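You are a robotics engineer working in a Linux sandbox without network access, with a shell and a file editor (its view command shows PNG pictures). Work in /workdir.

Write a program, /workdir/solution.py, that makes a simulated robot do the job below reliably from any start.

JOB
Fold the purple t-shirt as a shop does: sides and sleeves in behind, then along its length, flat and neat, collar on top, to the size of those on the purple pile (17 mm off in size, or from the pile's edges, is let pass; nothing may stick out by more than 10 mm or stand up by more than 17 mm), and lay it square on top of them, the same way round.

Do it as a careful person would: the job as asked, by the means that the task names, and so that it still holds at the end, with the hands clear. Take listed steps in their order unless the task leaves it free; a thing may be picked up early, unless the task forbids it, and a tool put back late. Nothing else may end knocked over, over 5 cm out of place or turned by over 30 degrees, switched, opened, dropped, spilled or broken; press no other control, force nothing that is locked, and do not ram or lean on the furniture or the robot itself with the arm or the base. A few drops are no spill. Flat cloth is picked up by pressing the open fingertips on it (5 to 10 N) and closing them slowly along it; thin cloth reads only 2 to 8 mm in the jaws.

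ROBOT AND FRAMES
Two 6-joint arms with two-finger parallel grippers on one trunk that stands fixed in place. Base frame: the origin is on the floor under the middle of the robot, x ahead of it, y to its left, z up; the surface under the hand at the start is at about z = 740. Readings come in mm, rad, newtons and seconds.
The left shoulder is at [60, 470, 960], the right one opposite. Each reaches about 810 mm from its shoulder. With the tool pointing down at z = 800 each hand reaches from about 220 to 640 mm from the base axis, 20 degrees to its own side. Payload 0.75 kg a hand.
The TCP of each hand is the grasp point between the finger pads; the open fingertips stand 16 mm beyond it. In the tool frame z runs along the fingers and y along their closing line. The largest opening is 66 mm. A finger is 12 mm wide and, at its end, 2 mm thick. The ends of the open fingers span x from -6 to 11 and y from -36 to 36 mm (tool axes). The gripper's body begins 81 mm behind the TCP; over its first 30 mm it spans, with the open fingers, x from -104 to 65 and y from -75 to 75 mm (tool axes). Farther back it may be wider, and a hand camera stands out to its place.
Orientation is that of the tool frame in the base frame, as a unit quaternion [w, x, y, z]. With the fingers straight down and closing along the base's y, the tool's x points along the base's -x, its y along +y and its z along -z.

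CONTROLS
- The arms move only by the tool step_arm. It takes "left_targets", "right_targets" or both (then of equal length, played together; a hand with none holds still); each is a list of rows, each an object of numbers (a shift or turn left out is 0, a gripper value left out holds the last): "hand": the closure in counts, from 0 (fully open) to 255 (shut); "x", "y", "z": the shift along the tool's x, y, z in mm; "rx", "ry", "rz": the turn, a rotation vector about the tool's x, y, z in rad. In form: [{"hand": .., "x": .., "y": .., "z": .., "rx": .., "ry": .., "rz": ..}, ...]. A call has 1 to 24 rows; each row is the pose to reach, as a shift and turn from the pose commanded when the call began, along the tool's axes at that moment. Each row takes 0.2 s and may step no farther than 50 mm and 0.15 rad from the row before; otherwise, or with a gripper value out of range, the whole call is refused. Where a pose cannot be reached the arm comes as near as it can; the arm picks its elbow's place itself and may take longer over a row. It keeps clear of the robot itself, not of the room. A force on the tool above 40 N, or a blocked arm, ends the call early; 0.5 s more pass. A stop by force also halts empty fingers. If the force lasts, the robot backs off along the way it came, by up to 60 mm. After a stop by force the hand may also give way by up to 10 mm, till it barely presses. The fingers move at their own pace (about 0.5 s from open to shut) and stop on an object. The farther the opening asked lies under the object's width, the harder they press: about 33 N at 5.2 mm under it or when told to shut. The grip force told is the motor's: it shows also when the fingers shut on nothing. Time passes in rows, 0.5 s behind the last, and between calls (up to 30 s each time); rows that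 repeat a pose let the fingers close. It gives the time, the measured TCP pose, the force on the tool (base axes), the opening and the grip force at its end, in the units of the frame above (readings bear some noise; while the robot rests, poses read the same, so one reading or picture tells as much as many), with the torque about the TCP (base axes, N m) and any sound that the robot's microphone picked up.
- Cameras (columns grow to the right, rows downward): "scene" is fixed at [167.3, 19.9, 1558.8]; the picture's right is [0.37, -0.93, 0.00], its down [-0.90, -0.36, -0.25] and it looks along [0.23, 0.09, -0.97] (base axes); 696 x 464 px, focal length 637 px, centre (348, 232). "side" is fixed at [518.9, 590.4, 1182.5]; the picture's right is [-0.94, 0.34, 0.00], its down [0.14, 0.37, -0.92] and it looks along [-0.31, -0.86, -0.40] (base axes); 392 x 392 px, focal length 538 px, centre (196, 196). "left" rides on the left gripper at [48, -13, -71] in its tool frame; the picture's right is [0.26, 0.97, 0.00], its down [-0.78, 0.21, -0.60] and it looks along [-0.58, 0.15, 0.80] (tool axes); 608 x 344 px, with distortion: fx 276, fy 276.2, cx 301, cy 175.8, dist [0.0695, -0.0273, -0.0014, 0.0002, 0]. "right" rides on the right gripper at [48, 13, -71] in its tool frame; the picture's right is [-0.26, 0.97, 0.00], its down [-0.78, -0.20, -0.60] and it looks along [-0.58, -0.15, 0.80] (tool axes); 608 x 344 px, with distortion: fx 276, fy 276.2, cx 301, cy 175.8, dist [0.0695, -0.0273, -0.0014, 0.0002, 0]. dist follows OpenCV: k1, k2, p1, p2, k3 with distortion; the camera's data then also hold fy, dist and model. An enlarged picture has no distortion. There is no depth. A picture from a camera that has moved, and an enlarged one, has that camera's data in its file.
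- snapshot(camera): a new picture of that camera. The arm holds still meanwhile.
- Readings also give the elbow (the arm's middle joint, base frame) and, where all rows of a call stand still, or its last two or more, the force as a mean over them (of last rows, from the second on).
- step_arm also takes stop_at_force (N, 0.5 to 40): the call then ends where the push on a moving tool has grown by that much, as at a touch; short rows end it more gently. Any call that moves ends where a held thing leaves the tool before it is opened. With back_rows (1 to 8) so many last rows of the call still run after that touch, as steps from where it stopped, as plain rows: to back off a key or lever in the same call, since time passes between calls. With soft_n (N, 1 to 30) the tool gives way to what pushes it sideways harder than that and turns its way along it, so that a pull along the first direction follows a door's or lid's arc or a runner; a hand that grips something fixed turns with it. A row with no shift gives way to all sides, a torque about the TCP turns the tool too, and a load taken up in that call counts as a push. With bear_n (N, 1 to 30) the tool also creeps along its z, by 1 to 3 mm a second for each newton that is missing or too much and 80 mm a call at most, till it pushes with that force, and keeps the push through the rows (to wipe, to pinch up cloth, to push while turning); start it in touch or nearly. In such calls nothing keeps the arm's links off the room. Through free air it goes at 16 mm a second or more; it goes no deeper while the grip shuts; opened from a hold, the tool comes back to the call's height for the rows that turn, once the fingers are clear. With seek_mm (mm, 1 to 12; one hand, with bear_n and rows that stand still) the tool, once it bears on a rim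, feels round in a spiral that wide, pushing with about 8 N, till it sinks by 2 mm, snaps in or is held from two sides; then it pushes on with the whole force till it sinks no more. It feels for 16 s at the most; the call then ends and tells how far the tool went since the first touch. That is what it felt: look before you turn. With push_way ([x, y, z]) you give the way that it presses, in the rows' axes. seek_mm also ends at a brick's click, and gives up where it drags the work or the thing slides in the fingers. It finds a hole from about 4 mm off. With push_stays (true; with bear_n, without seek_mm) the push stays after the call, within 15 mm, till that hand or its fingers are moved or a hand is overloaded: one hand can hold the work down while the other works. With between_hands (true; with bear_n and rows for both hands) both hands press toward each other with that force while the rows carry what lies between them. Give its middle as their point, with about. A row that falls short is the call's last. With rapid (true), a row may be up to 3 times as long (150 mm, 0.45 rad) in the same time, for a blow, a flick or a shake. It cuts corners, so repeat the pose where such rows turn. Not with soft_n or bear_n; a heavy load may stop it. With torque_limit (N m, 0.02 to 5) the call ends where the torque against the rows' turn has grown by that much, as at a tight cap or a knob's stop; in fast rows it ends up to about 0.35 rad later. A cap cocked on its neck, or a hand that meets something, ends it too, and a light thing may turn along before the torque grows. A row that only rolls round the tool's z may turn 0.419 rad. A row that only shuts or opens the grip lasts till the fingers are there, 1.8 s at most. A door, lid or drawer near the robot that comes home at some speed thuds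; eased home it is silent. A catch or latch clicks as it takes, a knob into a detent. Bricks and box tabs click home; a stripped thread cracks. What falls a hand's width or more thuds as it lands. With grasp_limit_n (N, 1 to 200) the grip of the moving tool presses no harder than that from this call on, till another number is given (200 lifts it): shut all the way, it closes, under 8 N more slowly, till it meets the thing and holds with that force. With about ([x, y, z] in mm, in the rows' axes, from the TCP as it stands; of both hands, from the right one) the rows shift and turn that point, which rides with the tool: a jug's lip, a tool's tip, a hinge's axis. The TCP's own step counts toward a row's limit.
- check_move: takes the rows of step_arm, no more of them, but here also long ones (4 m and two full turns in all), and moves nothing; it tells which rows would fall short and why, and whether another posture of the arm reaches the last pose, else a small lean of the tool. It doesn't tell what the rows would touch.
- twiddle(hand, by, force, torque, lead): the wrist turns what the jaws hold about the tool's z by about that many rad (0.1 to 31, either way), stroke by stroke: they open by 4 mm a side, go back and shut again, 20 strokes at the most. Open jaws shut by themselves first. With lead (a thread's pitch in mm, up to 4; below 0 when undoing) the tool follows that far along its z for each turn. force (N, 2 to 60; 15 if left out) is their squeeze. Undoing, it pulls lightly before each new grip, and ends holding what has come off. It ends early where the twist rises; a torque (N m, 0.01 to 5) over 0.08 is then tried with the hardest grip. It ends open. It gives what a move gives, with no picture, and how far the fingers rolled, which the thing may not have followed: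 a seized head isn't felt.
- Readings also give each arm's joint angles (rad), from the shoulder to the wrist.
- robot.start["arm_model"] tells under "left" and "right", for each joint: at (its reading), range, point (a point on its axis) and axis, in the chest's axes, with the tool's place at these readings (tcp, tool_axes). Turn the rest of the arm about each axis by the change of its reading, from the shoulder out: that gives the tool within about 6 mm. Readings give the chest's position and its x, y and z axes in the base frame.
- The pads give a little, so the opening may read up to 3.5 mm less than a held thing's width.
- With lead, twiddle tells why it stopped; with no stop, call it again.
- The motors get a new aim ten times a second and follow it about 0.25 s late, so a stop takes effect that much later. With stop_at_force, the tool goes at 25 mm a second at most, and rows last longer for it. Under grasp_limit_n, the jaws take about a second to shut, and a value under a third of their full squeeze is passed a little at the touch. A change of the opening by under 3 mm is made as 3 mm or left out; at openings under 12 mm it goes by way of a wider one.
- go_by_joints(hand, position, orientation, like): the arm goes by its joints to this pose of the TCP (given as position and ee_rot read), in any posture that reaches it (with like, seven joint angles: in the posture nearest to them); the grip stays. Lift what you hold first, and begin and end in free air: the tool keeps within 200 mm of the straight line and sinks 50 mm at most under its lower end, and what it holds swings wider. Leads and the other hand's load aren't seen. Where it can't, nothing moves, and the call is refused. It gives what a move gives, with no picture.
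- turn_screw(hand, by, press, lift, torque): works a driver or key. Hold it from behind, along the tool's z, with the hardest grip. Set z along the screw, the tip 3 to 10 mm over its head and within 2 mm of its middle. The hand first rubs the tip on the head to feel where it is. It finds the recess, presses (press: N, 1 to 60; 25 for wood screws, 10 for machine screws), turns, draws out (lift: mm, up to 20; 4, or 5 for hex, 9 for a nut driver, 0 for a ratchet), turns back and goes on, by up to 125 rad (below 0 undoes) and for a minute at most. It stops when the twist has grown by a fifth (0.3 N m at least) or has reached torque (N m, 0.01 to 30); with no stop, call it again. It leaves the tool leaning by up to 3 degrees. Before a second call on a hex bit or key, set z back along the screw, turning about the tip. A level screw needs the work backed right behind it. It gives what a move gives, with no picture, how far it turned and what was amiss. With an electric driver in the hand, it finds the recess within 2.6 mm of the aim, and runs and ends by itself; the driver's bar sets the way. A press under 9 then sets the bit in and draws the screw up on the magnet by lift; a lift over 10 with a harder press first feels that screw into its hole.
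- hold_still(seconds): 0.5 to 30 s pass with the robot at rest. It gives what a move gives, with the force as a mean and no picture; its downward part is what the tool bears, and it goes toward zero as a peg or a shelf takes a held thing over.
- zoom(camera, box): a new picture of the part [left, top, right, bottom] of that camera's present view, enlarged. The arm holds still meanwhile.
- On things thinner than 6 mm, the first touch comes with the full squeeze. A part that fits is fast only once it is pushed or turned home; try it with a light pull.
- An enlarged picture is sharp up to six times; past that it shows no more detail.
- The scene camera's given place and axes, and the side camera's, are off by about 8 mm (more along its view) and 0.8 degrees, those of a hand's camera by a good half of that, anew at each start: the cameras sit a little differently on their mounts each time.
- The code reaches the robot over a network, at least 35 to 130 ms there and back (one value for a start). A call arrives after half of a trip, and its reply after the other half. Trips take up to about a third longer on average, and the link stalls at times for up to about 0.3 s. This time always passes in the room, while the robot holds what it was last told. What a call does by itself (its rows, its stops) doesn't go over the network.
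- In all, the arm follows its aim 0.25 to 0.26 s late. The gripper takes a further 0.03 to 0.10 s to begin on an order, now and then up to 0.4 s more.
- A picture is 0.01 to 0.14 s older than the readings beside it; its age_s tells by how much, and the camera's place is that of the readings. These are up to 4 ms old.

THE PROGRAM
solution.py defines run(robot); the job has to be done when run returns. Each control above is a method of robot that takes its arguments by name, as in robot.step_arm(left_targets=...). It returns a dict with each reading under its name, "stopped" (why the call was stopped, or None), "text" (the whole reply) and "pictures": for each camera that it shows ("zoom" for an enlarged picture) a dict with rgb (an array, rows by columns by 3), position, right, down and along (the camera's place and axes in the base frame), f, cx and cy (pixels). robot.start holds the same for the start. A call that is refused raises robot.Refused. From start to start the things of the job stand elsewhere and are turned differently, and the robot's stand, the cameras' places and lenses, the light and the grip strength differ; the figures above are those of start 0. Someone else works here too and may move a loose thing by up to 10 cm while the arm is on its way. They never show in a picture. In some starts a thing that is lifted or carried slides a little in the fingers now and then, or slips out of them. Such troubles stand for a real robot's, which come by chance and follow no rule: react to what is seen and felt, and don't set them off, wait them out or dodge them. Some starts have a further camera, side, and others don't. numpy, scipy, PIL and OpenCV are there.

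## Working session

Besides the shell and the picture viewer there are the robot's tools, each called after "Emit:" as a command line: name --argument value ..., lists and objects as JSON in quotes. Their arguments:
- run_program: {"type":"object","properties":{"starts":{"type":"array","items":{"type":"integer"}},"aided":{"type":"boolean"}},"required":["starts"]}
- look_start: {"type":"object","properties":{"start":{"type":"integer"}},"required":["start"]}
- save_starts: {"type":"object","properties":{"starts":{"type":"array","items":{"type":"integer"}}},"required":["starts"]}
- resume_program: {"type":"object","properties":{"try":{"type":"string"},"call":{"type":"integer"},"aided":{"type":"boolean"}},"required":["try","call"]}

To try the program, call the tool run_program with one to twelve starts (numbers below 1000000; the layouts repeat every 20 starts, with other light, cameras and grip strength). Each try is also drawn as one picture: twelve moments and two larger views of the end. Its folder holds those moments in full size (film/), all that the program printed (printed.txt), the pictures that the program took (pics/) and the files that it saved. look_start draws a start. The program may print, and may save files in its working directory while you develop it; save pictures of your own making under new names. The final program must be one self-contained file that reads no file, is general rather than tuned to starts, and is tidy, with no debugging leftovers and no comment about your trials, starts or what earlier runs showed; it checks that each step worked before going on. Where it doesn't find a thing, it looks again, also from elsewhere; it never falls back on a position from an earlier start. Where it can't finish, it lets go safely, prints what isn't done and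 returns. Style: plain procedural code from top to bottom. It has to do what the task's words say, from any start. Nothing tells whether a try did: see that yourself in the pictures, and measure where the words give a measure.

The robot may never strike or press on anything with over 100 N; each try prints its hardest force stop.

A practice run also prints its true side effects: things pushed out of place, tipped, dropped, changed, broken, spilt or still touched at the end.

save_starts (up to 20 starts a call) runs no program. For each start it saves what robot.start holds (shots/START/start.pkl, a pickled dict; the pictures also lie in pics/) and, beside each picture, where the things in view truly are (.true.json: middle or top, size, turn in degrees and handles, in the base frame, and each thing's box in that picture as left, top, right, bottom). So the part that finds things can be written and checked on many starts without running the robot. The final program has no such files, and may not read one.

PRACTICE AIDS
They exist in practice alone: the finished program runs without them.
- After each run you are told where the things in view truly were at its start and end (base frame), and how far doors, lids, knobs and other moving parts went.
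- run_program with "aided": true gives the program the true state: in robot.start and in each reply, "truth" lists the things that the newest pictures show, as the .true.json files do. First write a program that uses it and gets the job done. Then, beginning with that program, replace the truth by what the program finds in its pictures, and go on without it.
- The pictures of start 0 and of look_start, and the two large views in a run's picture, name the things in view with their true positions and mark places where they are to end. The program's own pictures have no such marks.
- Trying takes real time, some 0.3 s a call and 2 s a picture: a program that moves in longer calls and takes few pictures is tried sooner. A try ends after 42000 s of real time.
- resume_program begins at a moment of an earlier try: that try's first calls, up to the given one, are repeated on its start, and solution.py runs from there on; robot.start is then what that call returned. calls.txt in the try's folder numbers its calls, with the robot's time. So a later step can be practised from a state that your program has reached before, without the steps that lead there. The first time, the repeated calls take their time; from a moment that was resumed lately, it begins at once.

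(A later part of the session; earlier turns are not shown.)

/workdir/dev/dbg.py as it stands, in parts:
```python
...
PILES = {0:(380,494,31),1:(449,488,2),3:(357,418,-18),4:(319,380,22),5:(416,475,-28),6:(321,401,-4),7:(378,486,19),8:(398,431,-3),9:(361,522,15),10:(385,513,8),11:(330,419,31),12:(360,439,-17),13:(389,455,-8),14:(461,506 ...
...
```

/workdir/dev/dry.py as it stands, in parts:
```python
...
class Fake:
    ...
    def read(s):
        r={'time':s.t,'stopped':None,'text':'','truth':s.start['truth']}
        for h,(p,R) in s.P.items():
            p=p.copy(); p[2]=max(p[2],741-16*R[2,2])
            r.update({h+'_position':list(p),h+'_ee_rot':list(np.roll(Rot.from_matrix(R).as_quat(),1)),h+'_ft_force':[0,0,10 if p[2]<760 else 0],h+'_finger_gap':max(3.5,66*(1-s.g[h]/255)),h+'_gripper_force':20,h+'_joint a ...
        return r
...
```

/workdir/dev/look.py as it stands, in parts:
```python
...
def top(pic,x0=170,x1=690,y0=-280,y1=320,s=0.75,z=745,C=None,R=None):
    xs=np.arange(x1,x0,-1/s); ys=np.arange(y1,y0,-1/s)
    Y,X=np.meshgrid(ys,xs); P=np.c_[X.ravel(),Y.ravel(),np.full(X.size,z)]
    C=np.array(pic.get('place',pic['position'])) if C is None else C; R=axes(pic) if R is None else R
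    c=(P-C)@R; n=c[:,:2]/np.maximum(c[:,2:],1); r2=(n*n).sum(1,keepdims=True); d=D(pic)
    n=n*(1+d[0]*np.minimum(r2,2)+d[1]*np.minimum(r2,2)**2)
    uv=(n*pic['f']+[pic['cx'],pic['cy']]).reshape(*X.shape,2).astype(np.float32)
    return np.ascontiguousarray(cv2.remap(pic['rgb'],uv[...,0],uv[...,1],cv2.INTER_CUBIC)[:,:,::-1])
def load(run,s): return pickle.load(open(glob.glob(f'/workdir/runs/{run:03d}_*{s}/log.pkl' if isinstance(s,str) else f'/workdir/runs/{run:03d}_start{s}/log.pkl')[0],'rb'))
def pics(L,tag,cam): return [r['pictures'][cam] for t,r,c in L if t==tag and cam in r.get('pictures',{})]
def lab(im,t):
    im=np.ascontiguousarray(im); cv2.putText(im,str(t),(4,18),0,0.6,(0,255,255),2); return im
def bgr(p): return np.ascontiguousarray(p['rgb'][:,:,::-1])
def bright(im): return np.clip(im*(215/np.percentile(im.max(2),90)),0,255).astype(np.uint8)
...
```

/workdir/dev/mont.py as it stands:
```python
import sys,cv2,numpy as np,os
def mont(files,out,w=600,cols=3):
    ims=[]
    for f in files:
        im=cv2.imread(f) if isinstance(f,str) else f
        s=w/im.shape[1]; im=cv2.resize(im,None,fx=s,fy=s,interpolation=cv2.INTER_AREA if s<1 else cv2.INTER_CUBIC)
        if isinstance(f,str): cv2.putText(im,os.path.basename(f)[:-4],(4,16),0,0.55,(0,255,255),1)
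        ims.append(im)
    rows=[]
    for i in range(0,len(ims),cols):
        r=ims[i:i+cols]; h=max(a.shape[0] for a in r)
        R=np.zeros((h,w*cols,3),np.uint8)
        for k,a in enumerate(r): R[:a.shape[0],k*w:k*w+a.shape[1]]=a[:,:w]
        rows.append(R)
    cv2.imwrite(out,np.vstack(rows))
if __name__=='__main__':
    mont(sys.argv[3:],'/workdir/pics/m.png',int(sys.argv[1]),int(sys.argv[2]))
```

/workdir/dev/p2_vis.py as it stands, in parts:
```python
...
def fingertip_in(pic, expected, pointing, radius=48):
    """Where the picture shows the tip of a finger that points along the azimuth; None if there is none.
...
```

```bash
cd /workdir/dev && cat > va.py <<'E'
from look import *
import sys,re
exec(open('dbg.py').read().split('def true_pile')[0].split('PILES')[-1].join(['PILES','']))
run=int(sys.argv[1]); S=[int(s) for s in sys.argv[2].split(',')]; tag=sys.argv[3] if len(sys.argv)>3 else 'after'
ims=[]
for s in S:
    P=pics(load(run,s),tag,'left')
    if not P: continue
    c=PILES[s%20]; im=bright(top(P[-1],c[0]-190,c[0]+190,c[1]-190,c[1]+190,1.2,797))
    M=cv2.getRotationMatrix2D((228,228),-c[2],1); im=cv2.warpAffine(im,M,(456,456))[33:423,33:423]
    t=[l for l in open(f'../runs/{run:03d}_start{s}/out.txt') if l.startswith('#'+tag)]
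    ims.append(lab(im,f"{s} top {re.search(r'top ([0-9]+)',t[-1])[1] if t else ''}"))
mont(ims,'../pics/m.png',390,4)
E
python3 va.py 19 0,1,3,4,5,6,7,9,10,17; cp ../pics/m.png ../pics/m1.png; python3 v3.py 19 0,1,3,4,5,6 apex,packet,scooped,hanging@right 230,560,-140,190; cp ../pics/m.png ../pics/m2.png;  python3 v3.py 19 7,9,10,17,18 apex,packet,scooped,hanging@right 230,560,-140,190; for s in 0 1 3 4 5 6 7 9 10 17 18; do echo "== $s" $(grep -E "^(again|packet|scoop|error|held)" ../runs/019_start$s/out.txt | tail -5| cut -c1-100) $(grep "#packet" ../runs/019_start$s/out.txt | grep -o "top [0-9]*") $(grep "fold_length>pinch" ../runs/019_start$s/out.txt | tail -1 | grep -o "g=[0-9.]*"); done
```

```text
== 0 held [21.1, 47.2] [21.2, -46.9] [-2.9, 1.7] [-11.2, -0.8] packet [240.2, 5.3, 0.3] 40.6 4.5 213.7 [185.8, 191.5] error [-15.5, 1.8] [374.8, 127.5, 734.3] scoop [-3.1, 4.8] 739.3 held [9.6, 31.2] [213.7, 188.7] 7.5 top 781 g=3.7 g=3.4
== 1 held [24.2, 44.4] [19.1, -46.9] [0.8, 3.4] [-6.1, -0.4] packet [239.9, 18.3, -2.6] 36.2 7.0 212.1 [189.5, 183.0] error [-1.6, 5.8] [376.9, 135.2, 741.0] scoop [-3.4, 7.3] 745.5 held [13.4, 31.8] [212.1, 186.2] 8.6 top 778 g=4.2 g=4.7
== 3 held [19.8, 42.4] [20.8, -43.5] [5.3, 12.9] [0.3, -6.8] packet [242.9, -12.8, 2.9] 39.4 10.3 218.6 [174.8, 172.4] error [26.4, 11.0] [359.0, 108.3, 751.9] scoop [-5.7, 10.5] 755.5 held [-4.0, 25.7] [218.6, 173.6] 8.3 top 779 g=4.4 g=3.7
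== 4 held [24.0, 49.4] [22.4, -46.1] [-8.8, 3.3] [-6.9, -0.9] packet [238.6, 12.8, 3.4] 36.4 15.0 222.8 [181.9, 200.2] error [-29.4, -16.3] [372.6, 141.3, 736.3] scoop [-3.4, 8.2] 739.1 held [18.1, 31.4] [222.8, 191.1] 8.2 top 781 g=4.8 g=5.8
== 5 held [18.4, 51.1] [15.4, -53.1] [-3.8, 5.7] [-4.9, -3.5] packet [240.0, 29.5, -1.3] 34.4 8.0 214.4 [193.3, 194.7] error [-5.3, 1.1] [374.2, 151.6, 741.1] scoop [2.1, 3.0] 747.4 held [9.1, 44.6] [214.4, 194.0] 6.9 top 777 g=5.2 g=3.5
== 6 held [26.5, 43.9] [24.7, -45.3] [-5.4, 4.8] [-10.6, -1.3] packet [246.2, -6.0, 3.3] 41.8 9.6 216.4 [186.8, 189.3] error [-12.0, 2.0] [372.4, 123.1, 739.5] scoop [-2.3, -2.0] 740.1 held [3.4, 17.9] [216.4, 188.0] 8.1 top 791 g=6.0 g=4.5
== 7 held [26.8, 45.1] [25.1, -45.9] [2.0, 7.4] [-3.1, -8.9] packet [234.4, -3.4, 1.8] 50.7 1.4 213.8 [186.0, 184.5] error [4.5, 6.2] [375.0, 122.2, 745.9] scoop [-6.9, 10.4] 745.9 held [9.8, 32.1] [213.8, 185.3] 7.5 top 777 g=3.9 g=3.6
== 9 held [27.4, 42.1] [21.4, -47.1] [0.8, 3.9] [-3.6, -2.4] packet [240.0, -4.0, 2.1] 36.9 -0.6 213.0 [186.4, 197.3] error [-0.6, 6.0] [368.0, 125.0, 740.3] scoop [-2.1, 1.8] 743.2 held [7.2, 32.9] [213.0, 191.9] 8.2 top 777 g=4.1 g=3.6
== 10 held [29.1, 40.3] [20.8, -46.4] [6.7, 2.5] [-4.7, -0.9] packet [240.3, 8.7, -2.4] 39.6 5.4 216.3 [187.6, 186.9] error [15.3, 10.6] [392.8, 124.0, 748.0] scoop [1.2, 3.1] 754.9 held [19.4, 41.2] [216.3, 187.2] 7.0 top 775 g=3.6 g=3.9
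== 17 held [20.9, 46.7] [19.7, -50.0] [-4.5, 3.0] [-8.5, -1.7] packet [236.4, -6.8, 2.2] 47.4 5.6 214.7 [187.5, 189.5] error [-11.5, -0.8] [382.8, 119.9, 740.8] scoop [-3.1, 9.9] 746.5 held [23.9, 32.8] [214.7, 188.5] 8.0 top 781 g=3.0 g=3.5
== 18 held [23.5, 46.2] [23.2, -48.4] [-5.3, -2.1] [-7.1, -3.9] packet [243.1, 4.0, 2.2] 26.9 10.5 217.7 [191.8, 200.9] error [-22.4, -8.6] [359.8, 136.0, 736.0] scoop [-0.4, -0.9] 739.9 held [5.1, 41.6] [217.7, 196.3] 6.4 top 776 g=5.2 g=4.1
```

View /workdir/pics/m1.png

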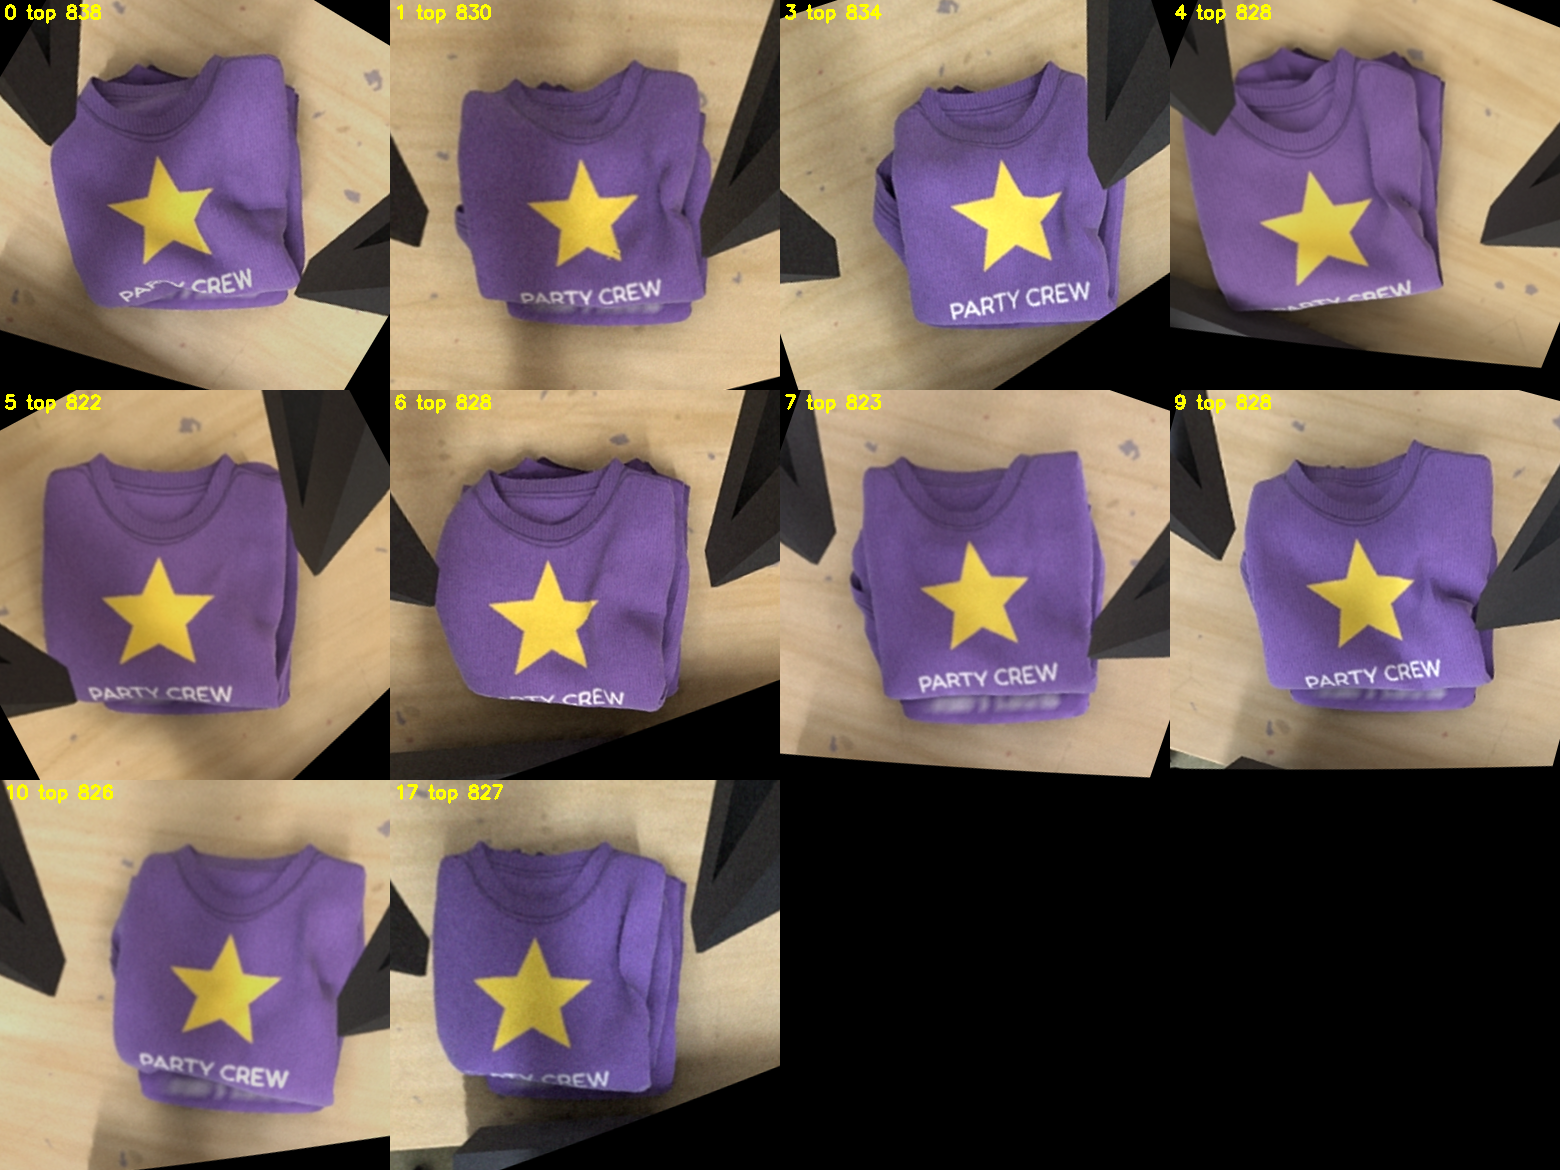

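View /workdir/pics/m2.png

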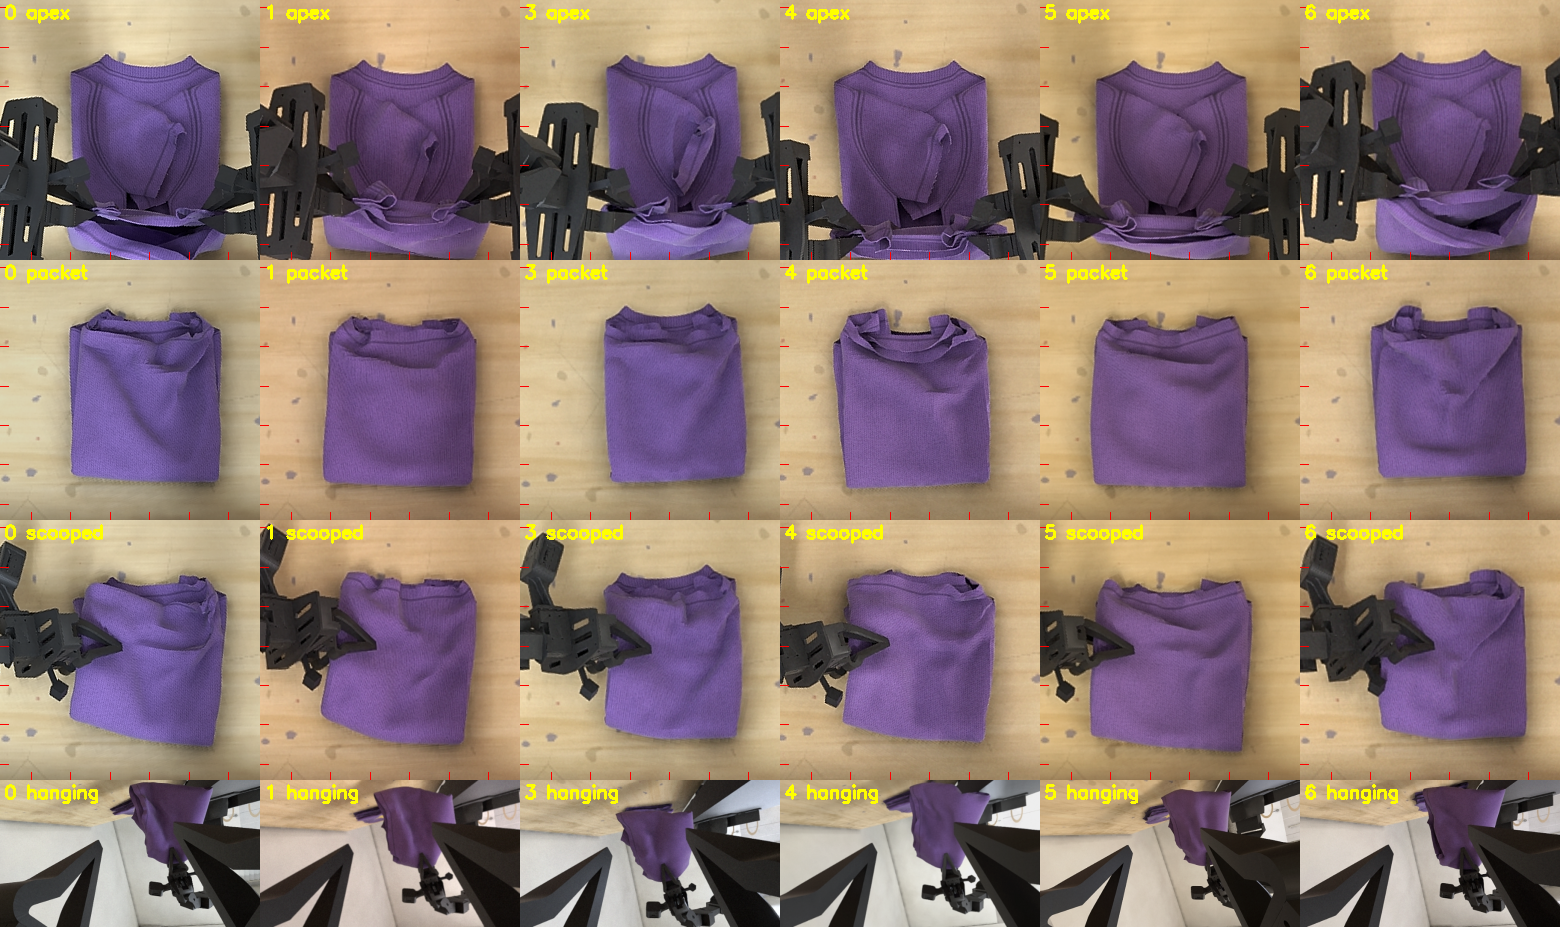

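View /workdir/pics/m.png

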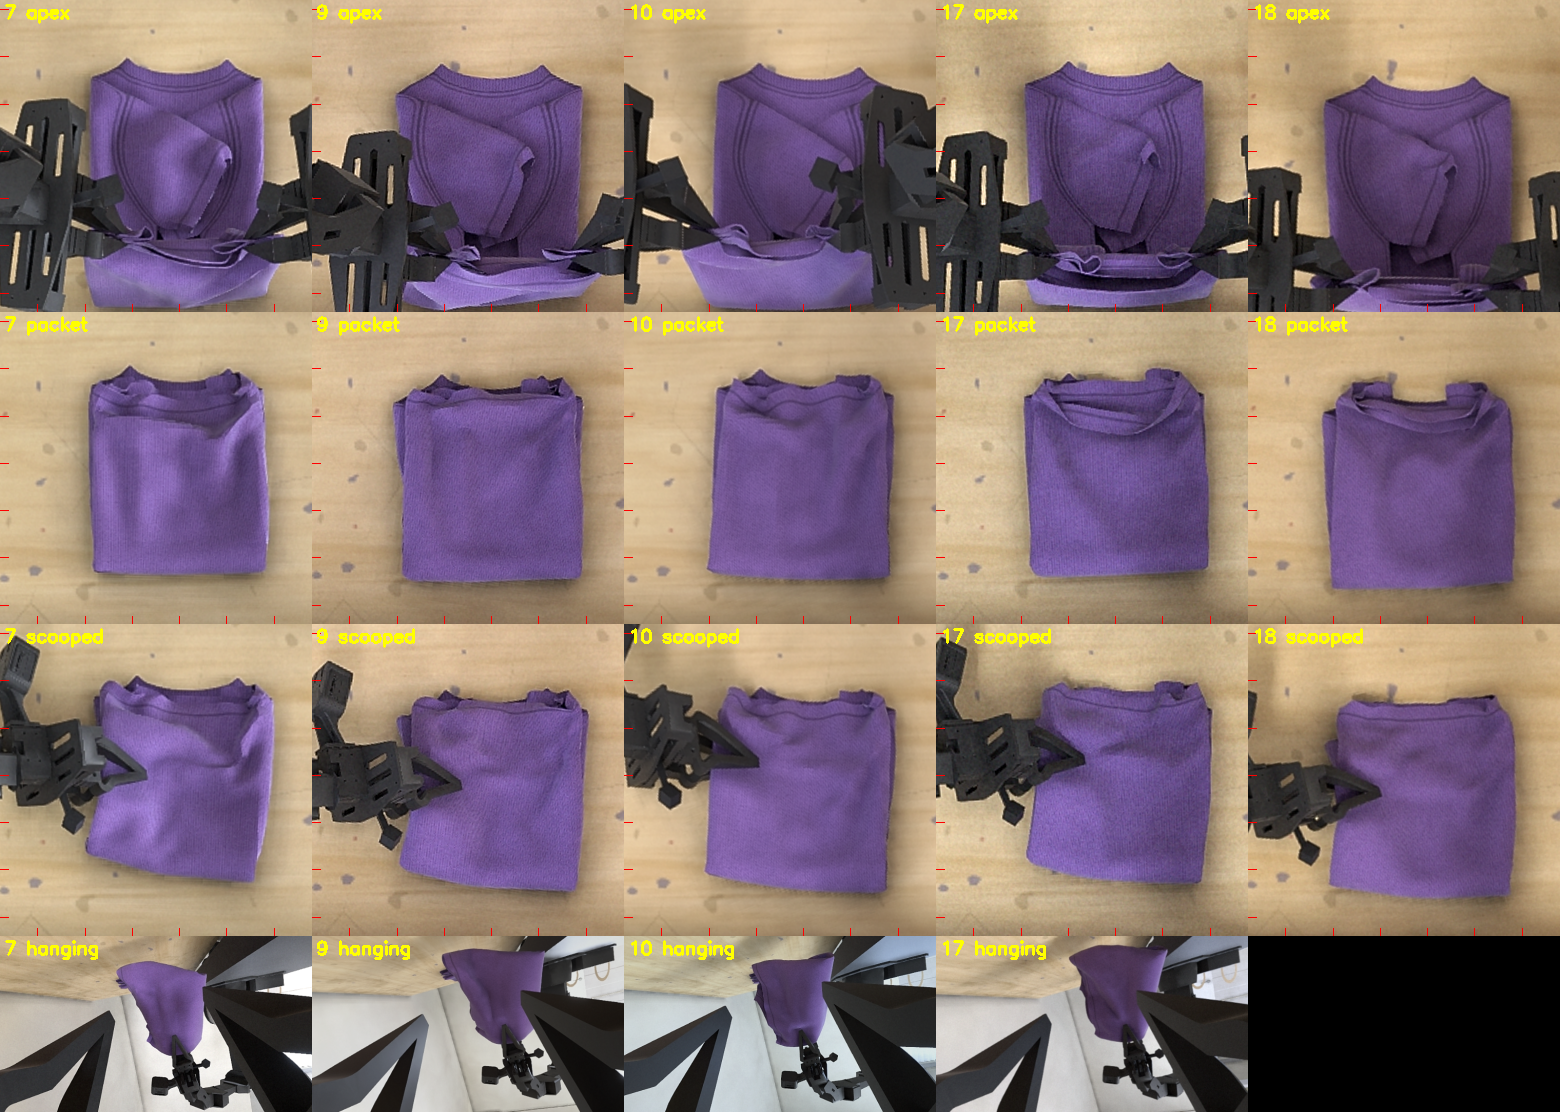

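```bash
cd /workdir/dev
python3 - <<'E'
from look import *
import numpy as np
for s in (0,1,3,4,5,6,7,9,10,17):
    L=load(19,s); out=[]
    for t,r,c in L:
        if t in ('scooped','hanging','laid','after') and r.get('pictures') :
            T=[x for x in r.get('truth',[]) if x['name']=='purple t-shirt']
            if T: o=T[0]['own_corners']; out.append((t,np.round(c['left'][0]).astype(int).tolist(),[list(map(int,o[0])),list(map(int,o[3]))],list(map(int,T[0]['centre'])),list(map(int,T[0]['neck']))))
    d={}
    for o in out: d[o[0]]=o
    print(s,*[d[k][1:] for k in ('hanging',) if k in d])
E
python3 - <<'E'
import sys; sys.path.insert(0,'/workdir/dev')
from look import *
ims=[]
for s in (0,1,4,5,6,7,9,10):
    p=pics(load(19,s),'hanging','right')[-1]; a=bright(bgr(p))[:230,280:540][::-1,::-1]
    ims.append(lab(cv2.resize(a,None,fx=1.5,fy=1.5,interpolation=cv2.INTER_CUBIC),s))
mont(ims,'/workdir/pics/m.png',390,4)
E
```

```text
0 ([282, 190, 967], [[359, 175, 770], [284, 202, 970]], [267, 204, 912], [354, 226, 892])
1 ([297, 201, 966], [[382, 167, 772], [304, 207, 947]], [284, 208, 909], [378, 202, 906])
3 ([317, 185, 959], [[414, 160, 792], [323, 186, 983]], [308, 184, 912], [393, 215, 897])
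4 ([275, 190, 971], [[328, 186, 769], [252, 188, 969]], [249, 189, 915], [334, 192, 901])
5 ([287, 223, 980], [[372, 218, 766], [273, 224, 951]], [271, 232, 907], [365, 250, 902])
6 ([287, 173, 958], [[360, 189, 773], [287, 181, 960]], [271, 183, 914], [365, 200, 910])
7 ([309, 194, 966], [[412, 179, 781], [330, 202, 957]], [305, 199, 910], [339, 262, 878])
9 ([290, 192, 969], [[387, 167, 781], [315, 198, 962]], [285, 199, 916], [334, 261, 894])
10 ([325, 205, 975], [[412, 209, 777], [314, 203, 959]], [311, 207, 906], [411, 212, 913])
17 ([304, 184, 968], [[387, 178, 775], [282, 188, 956]], [285, 192, 902], [380, 208, 896])
```

View /workdir/pics/m.png

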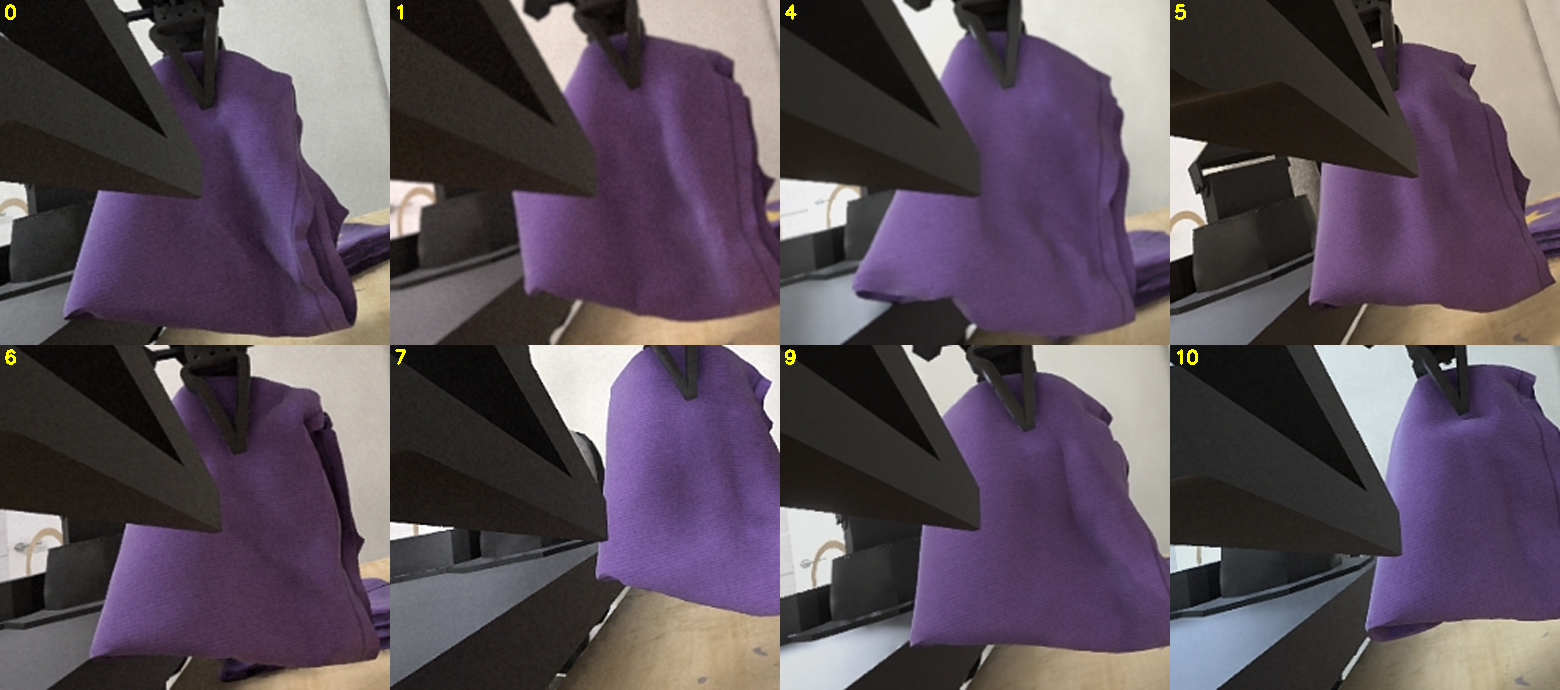

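```bash
cd /workdir; ls dev; ls runs
```

```text
build.sh
cal1.py
dbg.py
dry.py
dry2.py
e1.py
e2.py
e3.py
e4.py
e5.py
e6.py
e7.py
e8.py
e9.py
fr.py
keys.py
lib0.py
lib1.py
lib2.py
lib3.py
lib4.py
lib5.py
look.py
mk.sh
mkx.sh
mont.py
old_p5_scoop.py
out.txt
ov.py
p1_base.py
p2_vis.py
p3_move.py
p4_side.py
p5_len.py
p6_pile.py
p7_run.py
t1.py
tc.py
tips.py
tv.py
v.py
v2.py
v3.py
va.py
var.py
vis0.py
x1.py
002_start1
003_start1
004_start1
004_start14
004_start17
004_start2
005_start0
005_start1
005_start10
005_start15
005_start16
005_start17
005_start3
005_start4
005_start5
005_start6
005_start7
005_start9
006_start0
006_start1
006_start10
006_start15
006_start16
006_start6
006_start7
006_start9
007_start0
007_start1
007_start10
007_start15
007_start16
007_start17
007_start3
007_start4
007_start5
007_start6
007_start7
007_start9
008_start0
008_start1
008_start10
008_start16
008_start3
008_start6
008_start7
008_start9
009_start0
009_start6
010_start0
010_start1
010_start10
010_start11
010_start2
010_start3
010_start4
010_start5
010_start6
010_start7
010_start8
010_start9
011_start1
012_start0
012_start1
012_start16
012_start3
012_start6
012_start7
013_start0
013_start1
013_start10
013_start16
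013_start3
013_start6
013_start7
013_start9
014_start0
014_start1
014_start10
014_start16
014_start3
014_start6
014_start7
014_start9
015_start0
015_start1
015_start10
015_start16
015_start3
015_start6
015_start7
015_start9
016_start1
016_start3
016_start7
017_start0
017_start1
017_start10
017_start16
017_start3
017_start4
017_start5
017_start6
017_start7
017_start9
018_start0
018_start1
018_start10
018_start16
018_start3
018_start4
018_start5
018_start6
018_start7
018_start9
019_start0
019_start1
019_start10
019_start16
019_start17
019_start18
019_start3
019_start4
019_start5
019_start6
019_start7
019_start9
```

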